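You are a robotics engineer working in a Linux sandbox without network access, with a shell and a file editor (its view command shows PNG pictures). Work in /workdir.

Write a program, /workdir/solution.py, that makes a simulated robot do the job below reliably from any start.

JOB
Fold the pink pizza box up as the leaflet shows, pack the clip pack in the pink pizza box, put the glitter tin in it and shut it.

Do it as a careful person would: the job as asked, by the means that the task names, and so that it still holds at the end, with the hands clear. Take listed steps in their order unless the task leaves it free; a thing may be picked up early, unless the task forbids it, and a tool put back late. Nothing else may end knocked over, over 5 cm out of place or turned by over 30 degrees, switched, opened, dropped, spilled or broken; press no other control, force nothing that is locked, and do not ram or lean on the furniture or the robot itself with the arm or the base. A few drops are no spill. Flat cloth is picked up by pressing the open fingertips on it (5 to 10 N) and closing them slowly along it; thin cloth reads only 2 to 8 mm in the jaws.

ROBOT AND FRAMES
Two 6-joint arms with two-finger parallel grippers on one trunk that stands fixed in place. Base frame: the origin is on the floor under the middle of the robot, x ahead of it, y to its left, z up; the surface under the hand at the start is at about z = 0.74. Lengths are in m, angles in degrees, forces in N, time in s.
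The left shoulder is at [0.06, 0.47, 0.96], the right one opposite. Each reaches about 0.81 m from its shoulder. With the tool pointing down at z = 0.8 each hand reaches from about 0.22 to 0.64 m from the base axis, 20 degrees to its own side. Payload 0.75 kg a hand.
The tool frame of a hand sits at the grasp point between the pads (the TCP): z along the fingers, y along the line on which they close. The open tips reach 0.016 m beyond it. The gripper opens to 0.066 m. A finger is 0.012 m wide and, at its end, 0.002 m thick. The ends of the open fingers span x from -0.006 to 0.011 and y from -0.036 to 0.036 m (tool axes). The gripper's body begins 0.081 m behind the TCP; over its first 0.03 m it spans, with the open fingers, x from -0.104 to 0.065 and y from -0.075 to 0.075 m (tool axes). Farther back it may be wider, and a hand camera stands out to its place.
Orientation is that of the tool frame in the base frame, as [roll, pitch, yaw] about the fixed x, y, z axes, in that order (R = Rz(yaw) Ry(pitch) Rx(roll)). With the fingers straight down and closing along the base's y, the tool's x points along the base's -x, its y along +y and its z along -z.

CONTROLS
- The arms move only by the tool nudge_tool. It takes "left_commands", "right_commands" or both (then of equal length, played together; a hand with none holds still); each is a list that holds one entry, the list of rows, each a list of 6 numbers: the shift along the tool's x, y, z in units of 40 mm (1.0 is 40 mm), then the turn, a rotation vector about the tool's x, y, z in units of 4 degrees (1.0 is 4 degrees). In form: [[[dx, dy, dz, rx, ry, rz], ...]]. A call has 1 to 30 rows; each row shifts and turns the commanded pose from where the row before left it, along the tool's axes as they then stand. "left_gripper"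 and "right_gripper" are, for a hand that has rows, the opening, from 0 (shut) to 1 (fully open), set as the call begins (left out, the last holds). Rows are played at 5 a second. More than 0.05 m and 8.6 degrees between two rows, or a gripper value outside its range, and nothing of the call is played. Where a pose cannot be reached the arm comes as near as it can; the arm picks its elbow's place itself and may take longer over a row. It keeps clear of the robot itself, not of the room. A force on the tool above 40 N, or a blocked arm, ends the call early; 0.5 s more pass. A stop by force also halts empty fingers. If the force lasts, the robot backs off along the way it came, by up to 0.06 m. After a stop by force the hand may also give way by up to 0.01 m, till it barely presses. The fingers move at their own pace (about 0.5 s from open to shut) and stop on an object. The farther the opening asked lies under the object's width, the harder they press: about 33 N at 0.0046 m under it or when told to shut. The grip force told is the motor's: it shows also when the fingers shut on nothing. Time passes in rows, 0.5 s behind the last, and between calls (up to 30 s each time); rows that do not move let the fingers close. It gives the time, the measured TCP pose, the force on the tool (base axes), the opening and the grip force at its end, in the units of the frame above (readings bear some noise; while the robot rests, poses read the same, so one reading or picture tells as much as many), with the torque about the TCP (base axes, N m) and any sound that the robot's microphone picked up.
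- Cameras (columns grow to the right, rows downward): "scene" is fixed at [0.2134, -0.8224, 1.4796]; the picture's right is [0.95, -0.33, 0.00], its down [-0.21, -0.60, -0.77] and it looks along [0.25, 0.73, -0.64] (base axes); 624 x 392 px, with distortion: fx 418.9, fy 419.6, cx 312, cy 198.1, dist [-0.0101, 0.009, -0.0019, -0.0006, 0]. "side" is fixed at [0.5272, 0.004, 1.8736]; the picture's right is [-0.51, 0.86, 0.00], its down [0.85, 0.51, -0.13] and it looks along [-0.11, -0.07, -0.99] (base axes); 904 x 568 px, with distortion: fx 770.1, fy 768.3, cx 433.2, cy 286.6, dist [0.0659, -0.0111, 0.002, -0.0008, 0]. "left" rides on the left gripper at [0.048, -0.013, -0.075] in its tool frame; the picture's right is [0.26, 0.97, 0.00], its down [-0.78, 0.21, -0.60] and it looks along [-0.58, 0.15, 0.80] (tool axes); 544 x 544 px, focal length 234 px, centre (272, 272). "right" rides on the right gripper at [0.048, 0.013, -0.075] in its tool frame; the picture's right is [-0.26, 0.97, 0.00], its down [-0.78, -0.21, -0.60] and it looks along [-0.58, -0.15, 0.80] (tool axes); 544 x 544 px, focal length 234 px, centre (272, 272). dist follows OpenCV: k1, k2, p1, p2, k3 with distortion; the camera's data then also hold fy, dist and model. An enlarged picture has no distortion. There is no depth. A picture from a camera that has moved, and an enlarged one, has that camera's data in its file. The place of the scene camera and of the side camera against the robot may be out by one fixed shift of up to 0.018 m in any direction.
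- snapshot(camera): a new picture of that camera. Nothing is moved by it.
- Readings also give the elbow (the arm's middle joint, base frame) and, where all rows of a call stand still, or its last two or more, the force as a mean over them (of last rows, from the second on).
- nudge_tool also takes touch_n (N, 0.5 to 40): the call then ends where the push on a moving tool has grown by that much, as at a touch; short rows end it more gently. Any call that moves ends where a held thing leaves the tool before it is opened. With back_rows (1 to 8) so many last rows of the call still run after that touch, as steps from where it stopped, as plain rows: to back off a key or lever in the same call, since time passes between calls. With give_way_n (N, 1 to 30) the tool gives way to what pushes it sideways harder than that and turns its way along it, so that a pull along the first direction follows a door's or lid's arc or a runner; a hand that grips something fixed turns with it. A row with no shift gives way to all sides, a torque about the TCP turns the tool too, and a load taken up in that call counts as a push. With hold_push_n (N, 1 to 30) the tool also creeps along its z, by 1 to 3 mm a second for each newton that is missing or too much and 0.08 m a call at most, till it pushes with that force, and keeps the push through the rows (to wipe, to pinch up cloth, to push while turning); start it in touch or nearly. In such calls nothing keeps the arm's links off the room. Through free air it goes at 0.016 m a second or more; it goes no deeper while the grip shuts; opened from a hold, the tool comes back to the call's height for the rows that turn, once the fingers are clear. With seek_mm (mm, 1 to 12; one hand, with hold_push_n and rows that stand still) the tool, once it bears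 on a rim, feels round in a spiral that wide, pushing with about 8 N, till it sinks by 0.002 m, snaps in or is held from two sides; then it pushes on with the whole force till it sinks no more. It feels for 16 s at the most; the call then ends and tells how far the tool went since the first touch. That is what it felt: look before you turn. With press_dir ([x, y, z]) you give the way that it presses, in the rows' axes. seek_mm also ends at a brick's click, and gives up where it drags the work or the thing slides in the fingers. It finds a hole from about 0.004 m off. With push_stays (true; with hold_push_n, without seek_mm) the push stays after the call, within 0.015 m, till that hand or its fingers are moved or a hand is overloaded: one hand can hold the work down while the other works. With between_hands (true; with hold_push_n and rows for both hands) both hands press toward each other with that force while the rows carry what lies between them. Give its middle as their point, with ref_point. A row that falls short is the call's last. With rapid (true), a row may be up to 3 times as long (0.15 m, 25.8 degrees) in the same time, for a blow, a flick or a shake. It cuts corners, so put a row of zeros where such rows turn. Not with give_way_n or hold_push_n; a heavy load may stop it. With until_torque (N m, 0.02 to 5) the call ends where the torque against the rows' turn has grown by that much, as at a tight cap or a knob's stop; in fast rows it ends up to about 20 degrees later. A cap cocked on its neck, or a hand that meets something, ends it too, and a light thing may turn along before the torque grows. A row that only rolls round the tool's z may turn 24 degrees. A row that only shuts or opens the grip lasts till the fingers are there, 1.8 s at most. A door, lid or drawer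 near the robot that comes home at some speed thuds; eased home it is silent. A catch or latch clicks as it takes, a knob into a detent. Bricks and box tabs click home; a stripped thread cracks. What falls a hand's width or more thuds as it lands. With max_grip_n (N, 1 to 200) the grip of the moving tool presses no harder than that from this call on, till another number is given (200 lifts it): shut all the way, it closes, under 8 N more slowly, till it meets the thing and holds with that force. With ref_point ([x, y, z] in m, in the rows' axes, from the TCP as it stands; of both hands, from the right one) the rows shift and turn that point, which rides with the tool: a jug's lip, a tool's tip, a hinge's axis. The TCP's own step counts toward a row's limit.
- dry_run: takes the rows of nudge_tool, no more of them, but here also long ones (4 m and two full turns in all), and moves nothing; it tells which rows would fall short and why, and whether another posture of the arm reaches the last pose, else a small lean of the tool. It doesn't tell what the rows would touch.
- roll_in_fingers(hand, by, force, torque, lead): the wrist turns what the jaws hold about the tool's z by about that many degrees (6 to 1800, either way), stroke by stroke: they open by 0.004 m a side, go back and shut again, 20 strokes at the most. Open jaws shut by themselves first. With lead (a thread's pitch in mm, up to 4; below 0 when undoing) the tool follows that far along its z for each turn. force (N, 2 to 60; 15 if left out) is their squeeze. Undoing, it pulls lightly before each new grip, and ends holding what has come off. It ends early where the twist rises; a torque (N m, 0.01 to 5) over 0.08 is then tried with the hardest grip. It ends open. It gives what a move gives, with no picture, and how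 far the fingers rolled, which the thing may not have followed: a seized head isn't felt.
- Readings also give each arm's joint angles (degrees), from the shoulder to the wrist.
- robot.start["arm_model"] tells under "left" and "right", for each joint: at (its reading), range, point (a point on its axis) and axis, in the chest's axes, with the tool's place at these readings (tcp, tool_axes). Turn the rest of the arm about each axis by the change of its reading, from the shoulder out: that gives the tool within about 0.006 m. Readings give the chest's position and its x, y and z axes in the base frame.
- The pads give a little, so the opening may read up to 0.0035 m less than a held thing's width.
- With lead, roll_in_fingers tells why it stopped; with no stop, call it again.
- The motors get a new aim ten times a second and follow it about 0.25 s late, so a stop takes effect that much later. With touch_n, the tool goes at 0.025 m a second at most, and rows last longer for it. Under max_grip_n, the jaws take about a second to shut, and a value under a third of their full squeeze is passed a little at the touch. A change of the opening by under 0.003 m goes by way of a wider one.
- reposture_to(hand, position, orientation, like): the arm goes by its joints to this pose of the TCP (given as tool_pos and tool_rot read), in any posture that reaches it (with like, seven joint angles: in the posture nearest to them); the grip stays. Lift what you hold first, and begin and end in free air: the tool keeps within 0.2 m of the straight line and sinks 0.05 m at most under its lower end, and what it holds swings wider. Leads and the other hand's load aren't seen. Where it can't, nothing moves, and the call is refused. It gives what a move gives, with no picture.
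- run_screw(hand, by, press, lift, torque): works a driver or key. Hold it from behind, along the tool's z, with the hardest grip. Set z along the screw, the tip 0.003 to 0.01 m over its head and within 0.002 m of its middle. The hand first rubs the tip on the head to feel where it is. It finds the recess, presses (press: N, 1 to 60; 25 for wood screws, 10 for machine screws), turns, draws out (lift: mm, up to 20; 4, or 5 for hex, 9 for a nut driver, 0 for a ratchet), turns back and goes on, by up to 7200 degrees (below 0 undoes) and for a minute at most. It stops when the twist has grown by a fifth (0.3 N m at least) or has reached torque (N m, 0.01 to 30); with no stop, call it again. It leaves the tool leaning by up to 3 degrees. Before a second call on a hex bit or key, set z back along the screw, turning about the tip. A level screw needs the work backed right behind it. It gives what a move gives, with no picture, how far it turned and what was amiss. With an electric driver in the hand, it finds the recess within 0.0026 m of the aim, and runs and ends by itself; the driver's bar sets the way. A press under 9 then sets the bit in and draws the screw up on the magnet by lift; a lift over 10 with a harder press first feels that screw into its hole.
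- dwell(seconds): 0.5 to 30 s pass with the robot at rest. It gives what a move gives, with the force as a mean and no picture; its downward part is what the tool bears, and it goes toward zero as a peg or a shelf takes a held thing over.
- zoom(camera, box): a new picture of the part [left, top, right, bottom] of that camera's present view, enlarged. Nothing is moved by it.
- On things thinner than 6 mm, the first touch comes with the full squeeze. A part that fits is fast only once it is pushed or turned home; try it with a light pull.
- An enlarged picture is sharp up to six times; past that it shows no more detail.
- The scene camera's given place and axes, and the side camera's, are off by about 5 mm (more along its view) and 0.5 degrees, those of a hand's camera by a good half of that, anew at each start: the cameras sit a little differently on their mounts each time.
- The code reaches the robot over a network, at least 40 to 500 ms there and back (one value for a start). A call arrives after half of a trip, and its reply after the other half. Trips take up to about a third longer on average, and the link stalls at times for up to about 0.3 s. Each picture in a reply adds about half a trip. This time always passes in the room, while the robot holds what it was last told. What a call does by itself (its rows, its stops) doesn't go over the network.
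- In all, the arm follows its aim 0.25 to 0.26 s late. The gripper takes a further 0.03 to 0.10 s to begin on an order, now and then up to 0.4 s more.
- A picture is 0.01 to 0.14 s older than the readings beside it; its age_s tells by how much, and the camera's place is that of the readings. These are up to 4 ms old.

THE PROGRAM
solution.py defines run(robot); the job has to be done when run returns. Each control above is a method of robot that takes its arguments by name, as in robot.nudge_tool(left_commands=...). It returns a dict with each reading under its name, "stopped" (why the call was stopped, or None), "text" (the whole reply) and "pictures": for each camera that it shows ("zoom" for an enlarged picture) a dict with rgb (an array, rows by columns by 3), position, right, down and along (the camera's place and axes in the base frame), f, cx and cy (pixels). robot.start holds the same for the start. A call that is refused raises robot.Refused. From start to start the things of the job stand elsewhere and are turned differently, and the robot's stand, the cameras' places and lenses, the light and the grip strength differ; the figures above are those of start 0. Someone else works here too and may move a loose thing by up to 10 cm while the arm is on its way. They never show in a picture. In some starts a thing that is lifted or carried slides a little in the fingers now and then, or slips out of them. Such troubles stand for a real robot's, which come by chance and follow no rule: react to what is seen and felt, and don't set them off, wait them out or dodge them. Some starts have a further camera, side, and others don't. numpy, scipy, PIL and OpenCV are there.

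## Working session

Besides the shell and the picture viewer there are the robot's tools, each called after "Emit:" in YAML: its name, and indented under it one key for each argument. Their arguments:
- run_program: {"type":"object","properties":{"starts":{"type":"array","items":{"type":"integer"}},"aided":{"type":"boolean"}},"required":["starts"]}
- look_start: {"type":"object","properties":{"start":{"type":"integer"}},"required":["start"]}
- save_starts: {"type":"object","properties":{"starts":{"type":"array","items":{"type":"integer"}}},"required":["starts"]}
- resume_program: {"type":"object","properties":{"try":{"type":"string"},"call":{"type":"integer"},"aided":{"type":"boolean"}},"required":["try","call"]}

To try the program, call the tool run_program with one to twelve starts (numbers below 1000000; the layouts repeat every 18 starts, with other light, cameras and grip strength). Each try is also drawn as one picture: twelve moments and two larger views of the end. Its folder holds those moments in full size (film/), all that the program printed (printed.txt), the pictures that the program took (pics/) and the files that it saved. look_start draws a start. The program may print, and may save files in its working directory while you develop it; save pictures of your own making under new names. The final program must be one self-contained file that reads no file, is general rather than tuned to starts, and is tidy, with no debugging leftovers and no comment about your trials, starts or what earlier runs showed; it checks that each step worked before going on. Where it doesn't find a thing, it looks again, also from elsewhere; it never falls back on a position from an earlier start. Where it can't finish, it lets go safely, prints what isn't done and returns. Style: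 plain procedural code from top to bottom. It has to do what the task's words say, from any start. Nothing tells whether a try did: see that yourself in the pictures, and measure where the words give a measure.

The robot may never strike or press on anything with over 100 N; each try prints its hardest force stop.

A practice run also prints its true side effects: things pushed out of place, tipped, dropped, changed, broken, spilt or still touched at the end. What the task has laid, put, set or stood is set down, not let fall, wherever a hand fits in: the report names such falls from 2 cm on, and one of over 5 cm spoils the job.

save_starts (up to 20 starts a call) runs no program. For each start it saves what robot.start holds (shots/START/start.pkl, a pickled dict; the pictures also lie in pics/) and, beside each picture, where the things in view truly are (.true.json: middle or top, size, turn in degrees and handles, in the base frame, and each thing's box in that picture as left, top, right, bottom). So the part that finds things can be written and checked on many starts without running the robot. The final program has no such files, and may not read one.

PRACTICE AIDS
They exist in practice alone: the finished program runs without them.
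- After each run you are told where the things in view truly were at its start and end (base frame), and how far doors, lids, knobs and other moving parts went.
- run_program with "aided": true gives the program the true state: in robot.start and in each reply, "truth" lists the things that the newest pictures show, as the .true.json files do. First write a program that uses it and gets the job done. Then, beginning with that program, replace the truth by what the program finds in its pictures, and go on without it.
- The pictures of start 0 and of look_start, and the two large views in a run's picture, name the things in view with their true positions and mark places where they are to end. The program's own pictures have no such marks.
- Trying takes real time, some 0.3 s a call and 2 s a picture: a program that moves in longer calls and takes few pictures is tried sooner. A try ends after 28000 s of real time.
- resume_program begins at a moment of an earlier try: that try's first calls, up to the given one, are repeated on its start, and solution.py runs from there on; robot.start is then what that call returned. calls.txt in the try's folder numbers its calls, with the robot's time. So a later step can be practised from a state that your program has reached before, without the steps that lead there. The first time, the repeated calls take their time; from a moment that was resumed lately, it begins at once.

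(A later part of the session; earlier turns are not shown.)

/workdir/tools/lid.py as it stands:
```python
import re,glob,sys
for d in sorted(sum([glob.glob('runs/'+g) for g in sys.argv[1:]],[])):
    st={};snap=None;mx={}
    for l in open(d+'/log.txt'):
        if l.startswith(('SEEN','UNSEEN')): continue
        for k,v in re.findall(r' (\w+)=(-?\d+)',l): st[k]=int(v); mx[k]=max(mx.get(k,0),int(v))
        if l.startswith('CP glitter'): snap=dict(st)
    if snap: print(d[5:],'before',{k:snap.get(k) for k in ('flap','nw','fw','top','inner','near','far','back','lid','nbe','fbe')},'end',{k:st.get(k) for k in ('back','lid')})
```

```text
truly, at the start (base frame, m): pink pizza box middle [0.311, -0.076, 0.741], turned -157.0 degrees; clip pack middle [0.344, 0.34, 0.754], turned 58.0 degrees; pink pizza box inside top [0.311, -0.077, 0.743], turned -157.0 degrees; glitter tin middle [0.445, 0.266, 0.754], turned 44.0 degrees; pink pizza box left side middle [0.427, -0.026, 0.741], turned to 0.0 degrees (shut 90.0, open 0.0); pink pizza box front wall middle [0.259, 0.045, 0.741], turned to -0.0 degrees (shut 90.0, open 0.0); pink pizza box left front ear middle [0.374, 0.096, 0.741], turned to -0.0 degrees (shut 90.0, open 0.0); pink pizza box wall top middle [0.248, 0.071, 0.741], turned to -0.0 degrees (shut 90.0, open 0.0); pink pizza box inner wall middle [0.237, 0.096, 0.741], turned to 0.0 degrees (shut 90.0, open 0.0); pink pizza box back wall middle [0.363, -0.196, 0.741], turned to -0.0 degrees (shut 90.0, open 0.0); goods tray middle [0.388, 0.308, 0.745], turned 54.0 degrees; pink pizza box left back ear middle [0.478, -0.146, 0.741], turned to 0.0 degrees (shut 90.0, open 0.0); pink pizza box right side middle [0.195, -0.125, 0.741], turned to 0.0 degrees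 (shut 90.0, open 0.0); pink pizza box right back ear middle [0.247, -0.245, 0.741], turned to 0.0 degrees (shut 90.0, open 0.0); box leaflet middle [0.649, -0.142, 0.873], turned -84.0 degrees; pink pizza box lid middle [0.412, -0.312, 0.741], turned to 0.0 degrees (shut 90.0, open 0.0)
truly, at the end (base frame, m): pink pizza box middle [0.404, -0.093, 0.741], turned -177.0 degrees; clip pack middle [0.359, -0.075, 0.753], turned -177.0 degrees; glitter tin middle [0.44, -0.054, 0.753], turned 123.0 degrees; goods tray middle [0.388, 0.307, 0.745], turned 54.0 degrees; pink pizza box wall top middle [0.398, 0.01, 0.791], turned to 81.7 degrees (shut 90.0, open 0.0); pink pizza box front wall middle [0.398, 0.013, 0.766], turned to 89.5 degrees (shut 90.0, open 0.0); pink pizza box inner wall middle [0.398, 0.006, 0.767], turned to 97.4 degrees (shut 90.0, open 0.0); pink pizza box lid flap middle [0.399, 0.002, 0.764], turned to 86.2 degrees (shut 90.0, open 0.0); pink pizza box right back ear middle [0.336, -0.201, 0.766], turned to 89.5 degrees (shut 90.0, open 0.0); pink pizza box back wall middle [0.41, -0.201, 0.766], turned to 88.1 degrees (shut 90.0, open 0.0); pink pizza box left front ear middle [0.47, 0.014, 0.766], turned to 89.6 degrees (shut 90.0, open 0.0); pink pizza box left back ear middle [0.483, -0.193, 0.766], turned to 89.5 degrees (shut 90.0, open 0.0); pink pizza box lid middle [0.404, -0.1, 0.787], turned to 93.7 degrees (shut 90.0, open 0.0); pink pizza box right side middle [0.303, -0.099, 0.766], turned to 90.8 degrees (shut 90.0, open 0.0); pink pizza box right lid wing middle [0.308, -0.102, 0.768], turned to 93.7 degrees (shut 90.0, open 0.0); pink pizza box left side middle [0.505, -0.088, 0.766], turned to 89.5 degrees (shut 90.0, open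 0.0)
truly, parts that move: pink pizza box left side turns from 90 (shut) to 0 (open) degrees: 0 at the start, 0 to 149.1 on the way, 89.5 at the end; pink pizza box front wall turns from 90 (shut) to 0 (open) degrees: -0 at the start, -0.4 to 90.6 on the way, 89.5 at the end; pink pizza box left front ear turns from 90 (shut) to 0 (open) degrees: -0 at the start, -29.7 to 165.4 on the way, 89.6 at the end; pink pizza box wall top turns from 90 (shut) to 0 (open) degrees: -0 at the start, -0.4 to 98.4 on the way, 81.7 at the end; pink pizza box inner wall turns from 90 (shut) to 0 (open) degrees: 0 at the start, 0 to 108.8 on the way, 97.4 at the end; pink pizza box back wall turns from 90 (shut) to 0 (open) degrees: -0 at the start, -0.5 to 90.6 on the way, 88.1 at the end; pink pizza box left back ear turns from 90 (shut) to 0 (open) degrees: 0 at the start, -30.3 to 172 on the way, 89.5 at the end; pink pizza box right side turns from 90 (shut) to 0 (open) degrees: 0 at the start, 0 to 151.4 on the way, 90.8 at the end
The box is folded, packed and shut.

start 241: the program ran to its end; ended at 858 s after 537 calls; force stops 4, the hardest at 44 N; side effects: none; picture: runs/043_start241/film.png
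truly, at the start (base frame, m): pink pizza box middle [0.302, -0.176, 0.741], turned -171.0 degrees; clip pack middle [0.33, 0.13, 0.754], turned -154.0 degrees; pink pizza box inside top [0.302, -0.178, 0.743], turned -171.0 degrees; glitter tin middle [0.283, 0.245, 0.754], turned -168.0 degrees; pink pizza box left back ear middle [0.446, -0.286, 0.741], turned to 0.0 degrees (shut 90.0, open 0.0); pink pizza box left lid wing middle [0.456, -0.416, 0.741], turned to 0.0 degrees (shut 90.0, open 0.0); pink pizza box back wall middle [0.322, -0.306, 0.741], turned to -0.0 degrees (shut 90.0, open 0.0); pink pizza box left side middle [0.426, -0.157, 0.741], turned to 0.0 degrees (shut 90.0, open 0.0); box leaflet middle [0.686, -0.292, 0.873], turned -95.0 degrees; pink pizza box lid middle [0.341, -0.431, 0.741], turned to 0.0 degrees (shut 90.0, open 0.0); pink pizza box inner wall middle [0.273, 0.008, 0.741], turned to 0.0 degrees (shut 90.0, open 0.0); pink pizza box wall top middle [0.277, -0.019, 0.741], turned to -0.0 degrees (shut 90.0, open 0.0); goods tray middle [0.309, 0.181, 0.745], turned -158.0 degrees; pink pizza box front wall middle [0.282, -0.046, 0.741], turned to -0.0 degrees (shut 90.0, open 0.0); pink pizza box right back ear middle [0.197, -0.325, 0.741], turned to 0.0 degrees (shut 90.0, open 0.0); pink pizza box lid flap middle [0.359, -0.551, 0.741], turned to 0.0 degrees (shut 90.0, open 0.0)
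truly, at the end (base frame, m): pink pizza box middle [0.394, -0.098, 0.741], turned -178.0 degrees; clip pack middle [0.349, -0.086, 0.753], turned -178.0 degrees; pink pizza box inside top [0.394, -0.099, 0.743], turned -178.0 degrees; glitter tin middle [0.437, -0.062, 0.753], turned -90.0 degrees; goods tray middle [0.309, 0.181, 0.745], turned -158.0 degrees; pink pizza box wall top middle [0.39, 0.006, 0.791], turned to 81.7 degrees (shut 90.0, open 0.0); pink pizza box right front ear middle [0.318, 0.003, 0.766], turned to 89.6 degrees (shut 90.0, open 0.0); pink pizza box front wall middle [0.39, 0.009, 0.766], turned to 89.5 degrees (shut 90.0, open 0.0); pink pizza box right back ear middle [0.324, -0.203, 0.766], turned to 91.3 degrees (shut 90.0, open 0.0); pink pizza box inner wall middle [0.391, 0.002, 0.767], turned to 97.3 degrees (shut 90.0, open 0.0); pink pizza box lid flap middle [0.391, -0.002, 0.764], turned to 88.0 degrees (shut 90.0, open 0.0); pink pizza box back wall middle [0.398, -0.204, 0.766], turned to 89.6 degrees (shut 90.0, open 0.0); pink pizza box left front ear middle [0.463, 0.008, 0.766], turned to 89.6 degrees (shut 90.0, open 0.0); pink pizza box left back ear middle [0.472, -0.198, 0.766], turned to 89.6 degrees (shut 90.0, open 0.0); pink pizza box lid middle [0.394, -0.103, 0.787], turned to 92.2 degrees (shut 90.0, open 0.0); pink pizza box right lid wing middle [0.298, -0.104, 0.768], turned to 91.5 degrees (shut 90.0, open 0.0)
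truly, parts that move: pink pizza box left back ear turns from 90 (shut) to 0 (open) degrees: 0 at the start, -27.1 to 171.9 on the way, 89.6 at the end; pink pizza box left lid wing turns from 90 (shut) to 0 (open) degrees: 0 at the start, 0 to 167.9 on the way, 90.6 at the end; pink pizza box back wall turns from 90 (shut) to 0 (open) degrees: -0 at the start, -0.3 to 90.6 on the way, 89.6 at the end; pink pizza box left side turns from 90 (shut) to 0 (open) degrees: 0 at the start, 0 to 148.2 on the way, 89.7 at the end; pink pizza box lid turns from 90 (shut) to 0 (open) degrees: 0 at the start, -1.9 to 92.2 on the way, 92.2 at the end; pink pizza box inner wall turns from 90 (shut) to 0 (open) degrees: 0 at the start, 0 to 109.4 on the way, 97.3 at the end; pink pizza box wall top turns from 90 (shut) to 0 (open) degrees: -0 at the start, -0.5 to 97.7 on the way, 81.7 at the end; pink pizza box front wall turns from 90 (shut) to 0 (open) degrees: -0 at the start, -0.2 to 90.6 on the way, 89.5 at the end
The box is folded, packed and shut.

start 242: the program ran to its end; ended at 762 s after 520 calls; force stops 0; side effects: none; picture: runs/043_start242/film.png
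truly, at the start (base frame, m): pink pizza box middle [0.28, -0.071, 0.741], turned -169.0 degrees; clip pack middle [0.404, 0.322, 0.754], turned -70.0 degrees; pink pizza box inside top [0.281, -0.073, 0.743], turned -169.0 degrees; glitter tin middle [0.284, 0.287, 0.754], turned -84.0 degrees; goods tray middle [0.351, 0.306, 0.745], turned -74.0 degrees; pink pizza box front wall middle [0.255, 0.058, 0.741], turned to -0.0 degrees (shut 90.0, open 0.0); pink pizza box wall top middle [0.25, 0.085, 0.741], turned to -0.0 degrees (shut 90.0, open 0.0); pink pizza box left side middle [0.404, -0.047, 0.741], turned to 0.0 degrees (shut 90.0, open 0.0); pink pizza box left front ear middle [0.379, 0.083, 0.741], turned to -0.0 degrees (shut 90.0, open 0.0); pink pizza box inner wall middle [0.245, 0.112, 0.741], turned to 0.0 degrees (shut 90.0, open 0.0); pink pizza box right side middle [0.156, -0.095, 0.741], turned to 0.0 degrees (shut 90.0, open 0.0); pink pizza box back wall middle [0.305, -0.2, 0.741], turned to -0.0 degrees (shut 90.0, open 0.0); pink pizza box left back ear middle [0.429, -0.175, 0.741], turned to 0.0 degrees (shut 90.0, open 0.0); pink pizza box right back ear middle [0.182, -0.223, 0.741], turned to 0.0 degrees (shut 90.0, open 0.0); box leaflet middle [0.638, -0.065, 0.873], turned -80.0 degrees; pink pizza box lid middle [0.329, -0.323, 0.741], turned to 0.0 degrees (shut 90.0, open 0.0)
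truly, at the end (base frame, m): pink pizza box middle [0.398, -0.08, 0.741], turned -178.0 degrees; clip pack middle [0.356, -0.065, 0.753], turned -179.0 degrees; pink pizza box inside top [0.398, -0.082, 0.743], turned -178.0 degrees; glitter tin middle [0.44, -0.044, 0.753], turned -7.0 degrees; goods tray middle [0.351, 0.306, 0.745], turned -74.0 degrees; pink pizza box wall top middle [0.395, 0.023, 0.791], turned to 84.0 degrees (shut 90.0, open 0.0); pink pizza box front wall middle [0.395, 0.026, 0.766], turned to 89.4 degrees (shut 90.0, open 0.0); pink pizza box inner wall middle [0.395, 0.019, 0.767], turned to 95.1 degrees (shut 90.0, open 0.0); pink pizza box lid flap middle [0.395, 0.016, 0.764], turned to 89.0 degrees (shut 90.0, open 0.0); pink pizza box right back ear middle [0.328, -0.186, 0.766], turned to 90.4 degrees (shut 90.0, open 0.0); pink pizza box back wall middle [0.402, -0.187, 0.766], turned to 90.4 degrees (shut 90.0, open 0.0); pink pizza box left front ear middle [0.467, 0.026, 0.766], turned to 89.6 degrees (shut 90.0, open 0.0); pink pizza box left back ear middle [0.476, -0.181, 0.766], turned to 90.2 degrees (shut 90.0, open 0.0); pink pizza box lid middle [0.399, -0.085, 0.787], turned to 91.4 degrees (shut 90.0, open 0.0); pink pizza box right side middle [0.297, -0.084, 0.766], turned to 89.4 degrees (shut 90.0, open 0.0); pink pizza box right lid wing middle [0.301, -0.086, 0.768], turned to 89.4 degrees (shut 90.0, open 0.0)
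truly, parts that move: pink pizza box front wall turns from 90 (shut) to 0 (open) degrees: -0 at the start, -0.3 to 90.6 on the way, 89.4 at the end; pink pizza box wall top turns from 90 (shut) to 0 (open) degrees: -0 at the start, -0.4 to 97.4 on the way, 84 at the end; pink pizza box left side turns from 90 (shut) to 0 (open) degrees: 0 at the start, 0 to 148.1 on the way, 89.4 at the end; pink pizza box left front ear turns from 90 (shut) to 0 (open) degrees: -0 at the start, -27.6 to 166.2 on the way, 89.6 at the end; pink pizza box inner wall turns from 90 (shut) to 0 (open) degrees: 0 at the start, 0 to 110 on the way, 95.1 at the end; pink pizza box right side turns from 90 (shut) to 0 (open) degrees: 0 at the start, 0 to 153.3 on the way, 89.4 at the end; pink pizza box back wall turns from 90 (shut) to 0 (open) degrees: -0 at the start, -0.2 to 90.6 on the way, 90.4 at the end; pink pizza box left back ear turns from 90 (shut) to 0 (open) degrees: 0 at the start, -27.8 to 168.1 on the way, 90.2 at the end
The box is folded, packed and shut.

start 243: the program ran to its end; ended at 847 s after 551 calls; force stops 2, the hardest at 40 N; side effects: none; picture: runs/043_start243/film.png
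truly, at the start (base frame, m): pink pizza box middle [0.342, -0.159, 0.741], turned 161.0 degrees; clip pack middle [0.538, 0.189, 0.754], turned -101.0 degrees; pink pizza box inside top [0.341, -0.16, 0.743], turned 161.0 degrees; glitter tin middle [0.418, 0.221, 0.754], turned -115.0 degrees; pink pizza box front wall middle [0.384, -0.034, 0.741], turned to -0.0 degrees (shut 90.0, open 0.0); pink pizza box right side middle [0.223, -0.118, 0.741], turned to 0.0 degrees (shut 90.0, open 0.0); pink pizza box inner wall middle [0.402, 0.018, 0.741], turned to 0.0 degrees (shut 90.0, open 0.0); pink pizza box wall top middle [0.393, -0.008, 0.741], turned to -0.0 degrees (shut 90.0, open 0.0); pink pizza box right front ear middle [0.266, 0.007, 0.741], turned to 0.0 degrees (shut 90.0, open 0.0); pink pizza box left side middle [0.461, -0.2, 0.741], turned to 0.0 degrees (shut 90.0, open 0.0); pink pizza box back wall middle [0.299, -0.283, 0.741], turned to -0.0 degrees (shut 90.0, open 0.0); pink pizza box left front ear middle [0.504, -0.074, 0.741], turned to -0.0 degrees (shut 90.0, open 0.0); goods tray middle [0.485, 0.203, 0.745], turned -105.0 degrees; pink pizza box right back ear middle [0.18, -0.242, 0.741], turned to 0.0 degrees (shut 90.0, open 0.0); pink pizza box left back ear middle [0.419, -0.323, 0.741], turned to 0.0 degrees (shut 90.0, open 0.0); pink pizza box lid middle [0.259, -0.402, 0.741], turned to -0.0 degrees (shut 90.0, open 0.0)
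truly, at the end (base frame, m): pink pizza box middle [0.393, -0.099, 0.741], turned -180.0 degrees; clip pack middle [0.347, -0.086, 0.753], turned -180.0 degrees; glitter tin middle [0.431, -0.063, 0.753], turned -39.0 degrees; goods tray middle [0.485, 0.203, 0.745], turned -105.0 degrees; pink pizza box wall top middle [0.393, 0.004, 0.791], turned to 82.5 degrees (shut 90.0, open 0.0); pink pizza box right front ear middle [0.32, 0.004, 0.766], turned to 89.6 degrees (shut 90.0, open 0.0); pink pizza box front wall middle [0.393, 0.008, 0.766], turned to 89.5 degrees (shut 90.0, open 0.0); pink pizza box inner wall middle [0.393, 0.001, 0.767], turned to 96.6 degrees (shut 90.0, open 0.0); pink pizza box lid flap middle [0.393, -0.003, 0.764], turned to 88.2 degrees (shut 90.0, open 0.0); pink pizza box right back ear middle [0.319, -0.202, 0.766], turned to 91.7 degrees (shut 90.0, open 0.0); pink pizza box back wall middle [0.393, -0.206, 0.766], turned to 89.9 degrees (shut 90.0, open 0.0); pink pizza box left front ear middle [0.465, 0.004, 0.766], turned to 89.6 degrees (shut 90.0, open 0.0); pink pizza box left back ear middle [0.467, -0.202, 0.766], turned to 89.6 degrees (shut 90.0, open 0.0); pink pizza box lid middle [0.393, -0.104, 0.787], turned to 92.0 degrees (shut 90.0, open 0.0); pink pizza box right side middle [0.291, -0.1, 0.766], turned to 89.5 degrees (shut 90.0, open 0.0); pink pizza box right lid wing middle [0.297, -0.102, 0.768], turned to 91.7 degrees (shut 90.0, open 0.0)
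truly, parts that move: pink pizza box front wall turns from 90 (shut) to 0 (open) degrees: -0 at the start, -0.1 to 90.6 on the way, 89.5 at the end; pink pizza box right side turns from 90 (shut) to 0 (open) degrees: 0 at the start, 0 to 151.2 on the way, 89.5 at the end; pink pizza box inner wall turns from 90 (shut) to 0 (open) degrees: 0 at the start, 0 to 109.9 on the way, 96.6 at the end; pink pizza box wall top turns from 90 (shut) to 0 (open) degrees: -0 at the start, -0.5 to 97.7 on the way, 82.5 at the end; pink pizza box right front ear turns from 90 (shut) to 0 (open) degrees: 0 at the start, -42.6 to 172 on the way, 89.6 at the end; pink pizza box left side turns from 90 (shut) to 0 (open) degrees: 0 at the start, 0 to 148 on the way, 90.2 at the end; pink pizza box back wall turns from 90 (shut) to 0 (open) degrees: -0 at the start, -0.3 to 90.6 on the way, 89.9 at the end; pink pizza box left front ear turns from 90 (shut) to 0 (open) degrees: -0 at the start, -26.1 to 171.5 on the way, 89.6 at the end
The box is folded, packed and shut.
```

```bash
cd /workdir; mkdir -p keep/043 && cp src/*.py keep/043/; python3 tools/lid.py '043*' | cut -c1-190; grep -c UNSEEN runs/043*/log.txt; grep -h "^CAL" runs/043*/log.txt | awk '{printf $2" "}'; echo; grep -H "GOOD" runs/04[123]*/log.txt | wc -l
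```

```text
043_start232 before {'flap': 73, 'nw': 93, 'fw': 93, 'top': 82, 'inner': 97, 'near': 92, 'far': 90, 'back': 24, 'lid': -2, 'nbe': 88, 'fbe': 87} end {'back': 90, 'lid': 91}
043_start233 before {'flap': 73, 'nw': 94, 'fw': 92, 'top': 82, 'inner': 97, 'near': 90, 'far': 90, 'back': 24, 'lid': -2, 'nbe': 88, 'fbe': 89} end {'back': 91, 'lid': 91}
043_start234 before {'flap': 69, 'nw': 91, 'fw': 88, 'top': 81, 'inner': 98, 'near': 89, 'far': 88, 'back': 23, 'lid': -2, 'nbe': 86, 'fbe': 89} end {'back': 89, 'lid': 92}
043_start235 before {'flap': 73, 'nw': 89, 'fw': 90, 'top': 81, 'inner': 98, 'near': 90, 'far': 89, 'back': 23, 'lid': -2, 'nbe': 86, 'fbe': 88} end {'back': 90, 'lid': 91}
043_start236 before {'flap': 73, 'nw': 90, 'fw': 92, 'top': 83, 'inner': 97, 'near': 90, 'far': 91, 'back': 24, 'lid': -2, 'nbe': 88, 'fbe': 88} end {'back': 90, 'lid': 91}
043_start237 before {'flap': 74, 'nw': 89, 'fw': 94, 'top': 81, 'inner': 98, 'near': 88, 'far': 88, 'back': 23, 'lid': -2, 'nbe': 88, 'fbe': 86} end {'back': 91, 'lid': 91}
043_start238 before {'flap': 74, 'nw': 91, 'fw': 92, 'top': 80, 'inner': 100, 'near': 92, 'far': 89, 'back': 24, 'lid': -2, 'nbe': 90, 'fbe': 86} end {'back': 91, 'lid': 91}
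043_start239 before {'flap': 74, 'nw': 89, 'fw': 91, 'top': 82, 'inner': 97, 'near': 90, 'far': 90, 'back': 23, 'lid': -2, 'nbe': 89, 'fbe': 86} end {'back': 91, 'lid': 91}
043_start240 before {'flap': 64, 'nw': 95, 'fw': 92, 'top': 81, 'inner': 98, 'near': 92, 'far': 90, 'back': 24, 'lid': -2, 'nbe': 87, 'fbe': 88} end {'back': 88, 'lid': 94}
043_start241 before {'flap': 69, 'nw': 92, 'fw': 91, 'top': 81, 'inner': 97, 'near': 90, 'far': 90, 'back': 24, 'lid': -2, 'nbe': 89, 'fbe': 89} end {'back': 91, 'lid': 91}
043_start242 before {'flap': 72, 'nw': 90, 'fw': 92, 'top': 84, 'inner': 95, 'near': 89, 'far': 89, 'back': 23, 'lid': -2, 'nbe': 88, 'fbe': 87} end {'back': 90, 'lid': 91}
043_start243 before {'flap': 71, 'nw': 92, 'fw': 94, 'top': 83, 'inner': 97, 'near': 89, 'far': 91, 'back': 23, 'lid': -2, 'nbe': 87, 'fbe': 89} end {'back': 91, 'lid': 91}
runs/043_start232/log.txt:1
runs/043_start233/log.txt:7
runs/043_start234/log.txt:3
runs/043_start235/log.txt:2
runs/043_start236/log.txt:1
runs/043_start237/log.txt:1
runs/043_start238/log.txt:3
runs/043_start239/log.txt:8
runs/043_start240/log.txt:2
runs/043_start241/log.txt:2
runs/043_start242/log.txt:1
runs/043_start243/log.txt:5
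5 5 6 6 5 6 6 6 6 6 6 6 5 6 5 6 5 5 6 6 4 4 5 6 
247
```

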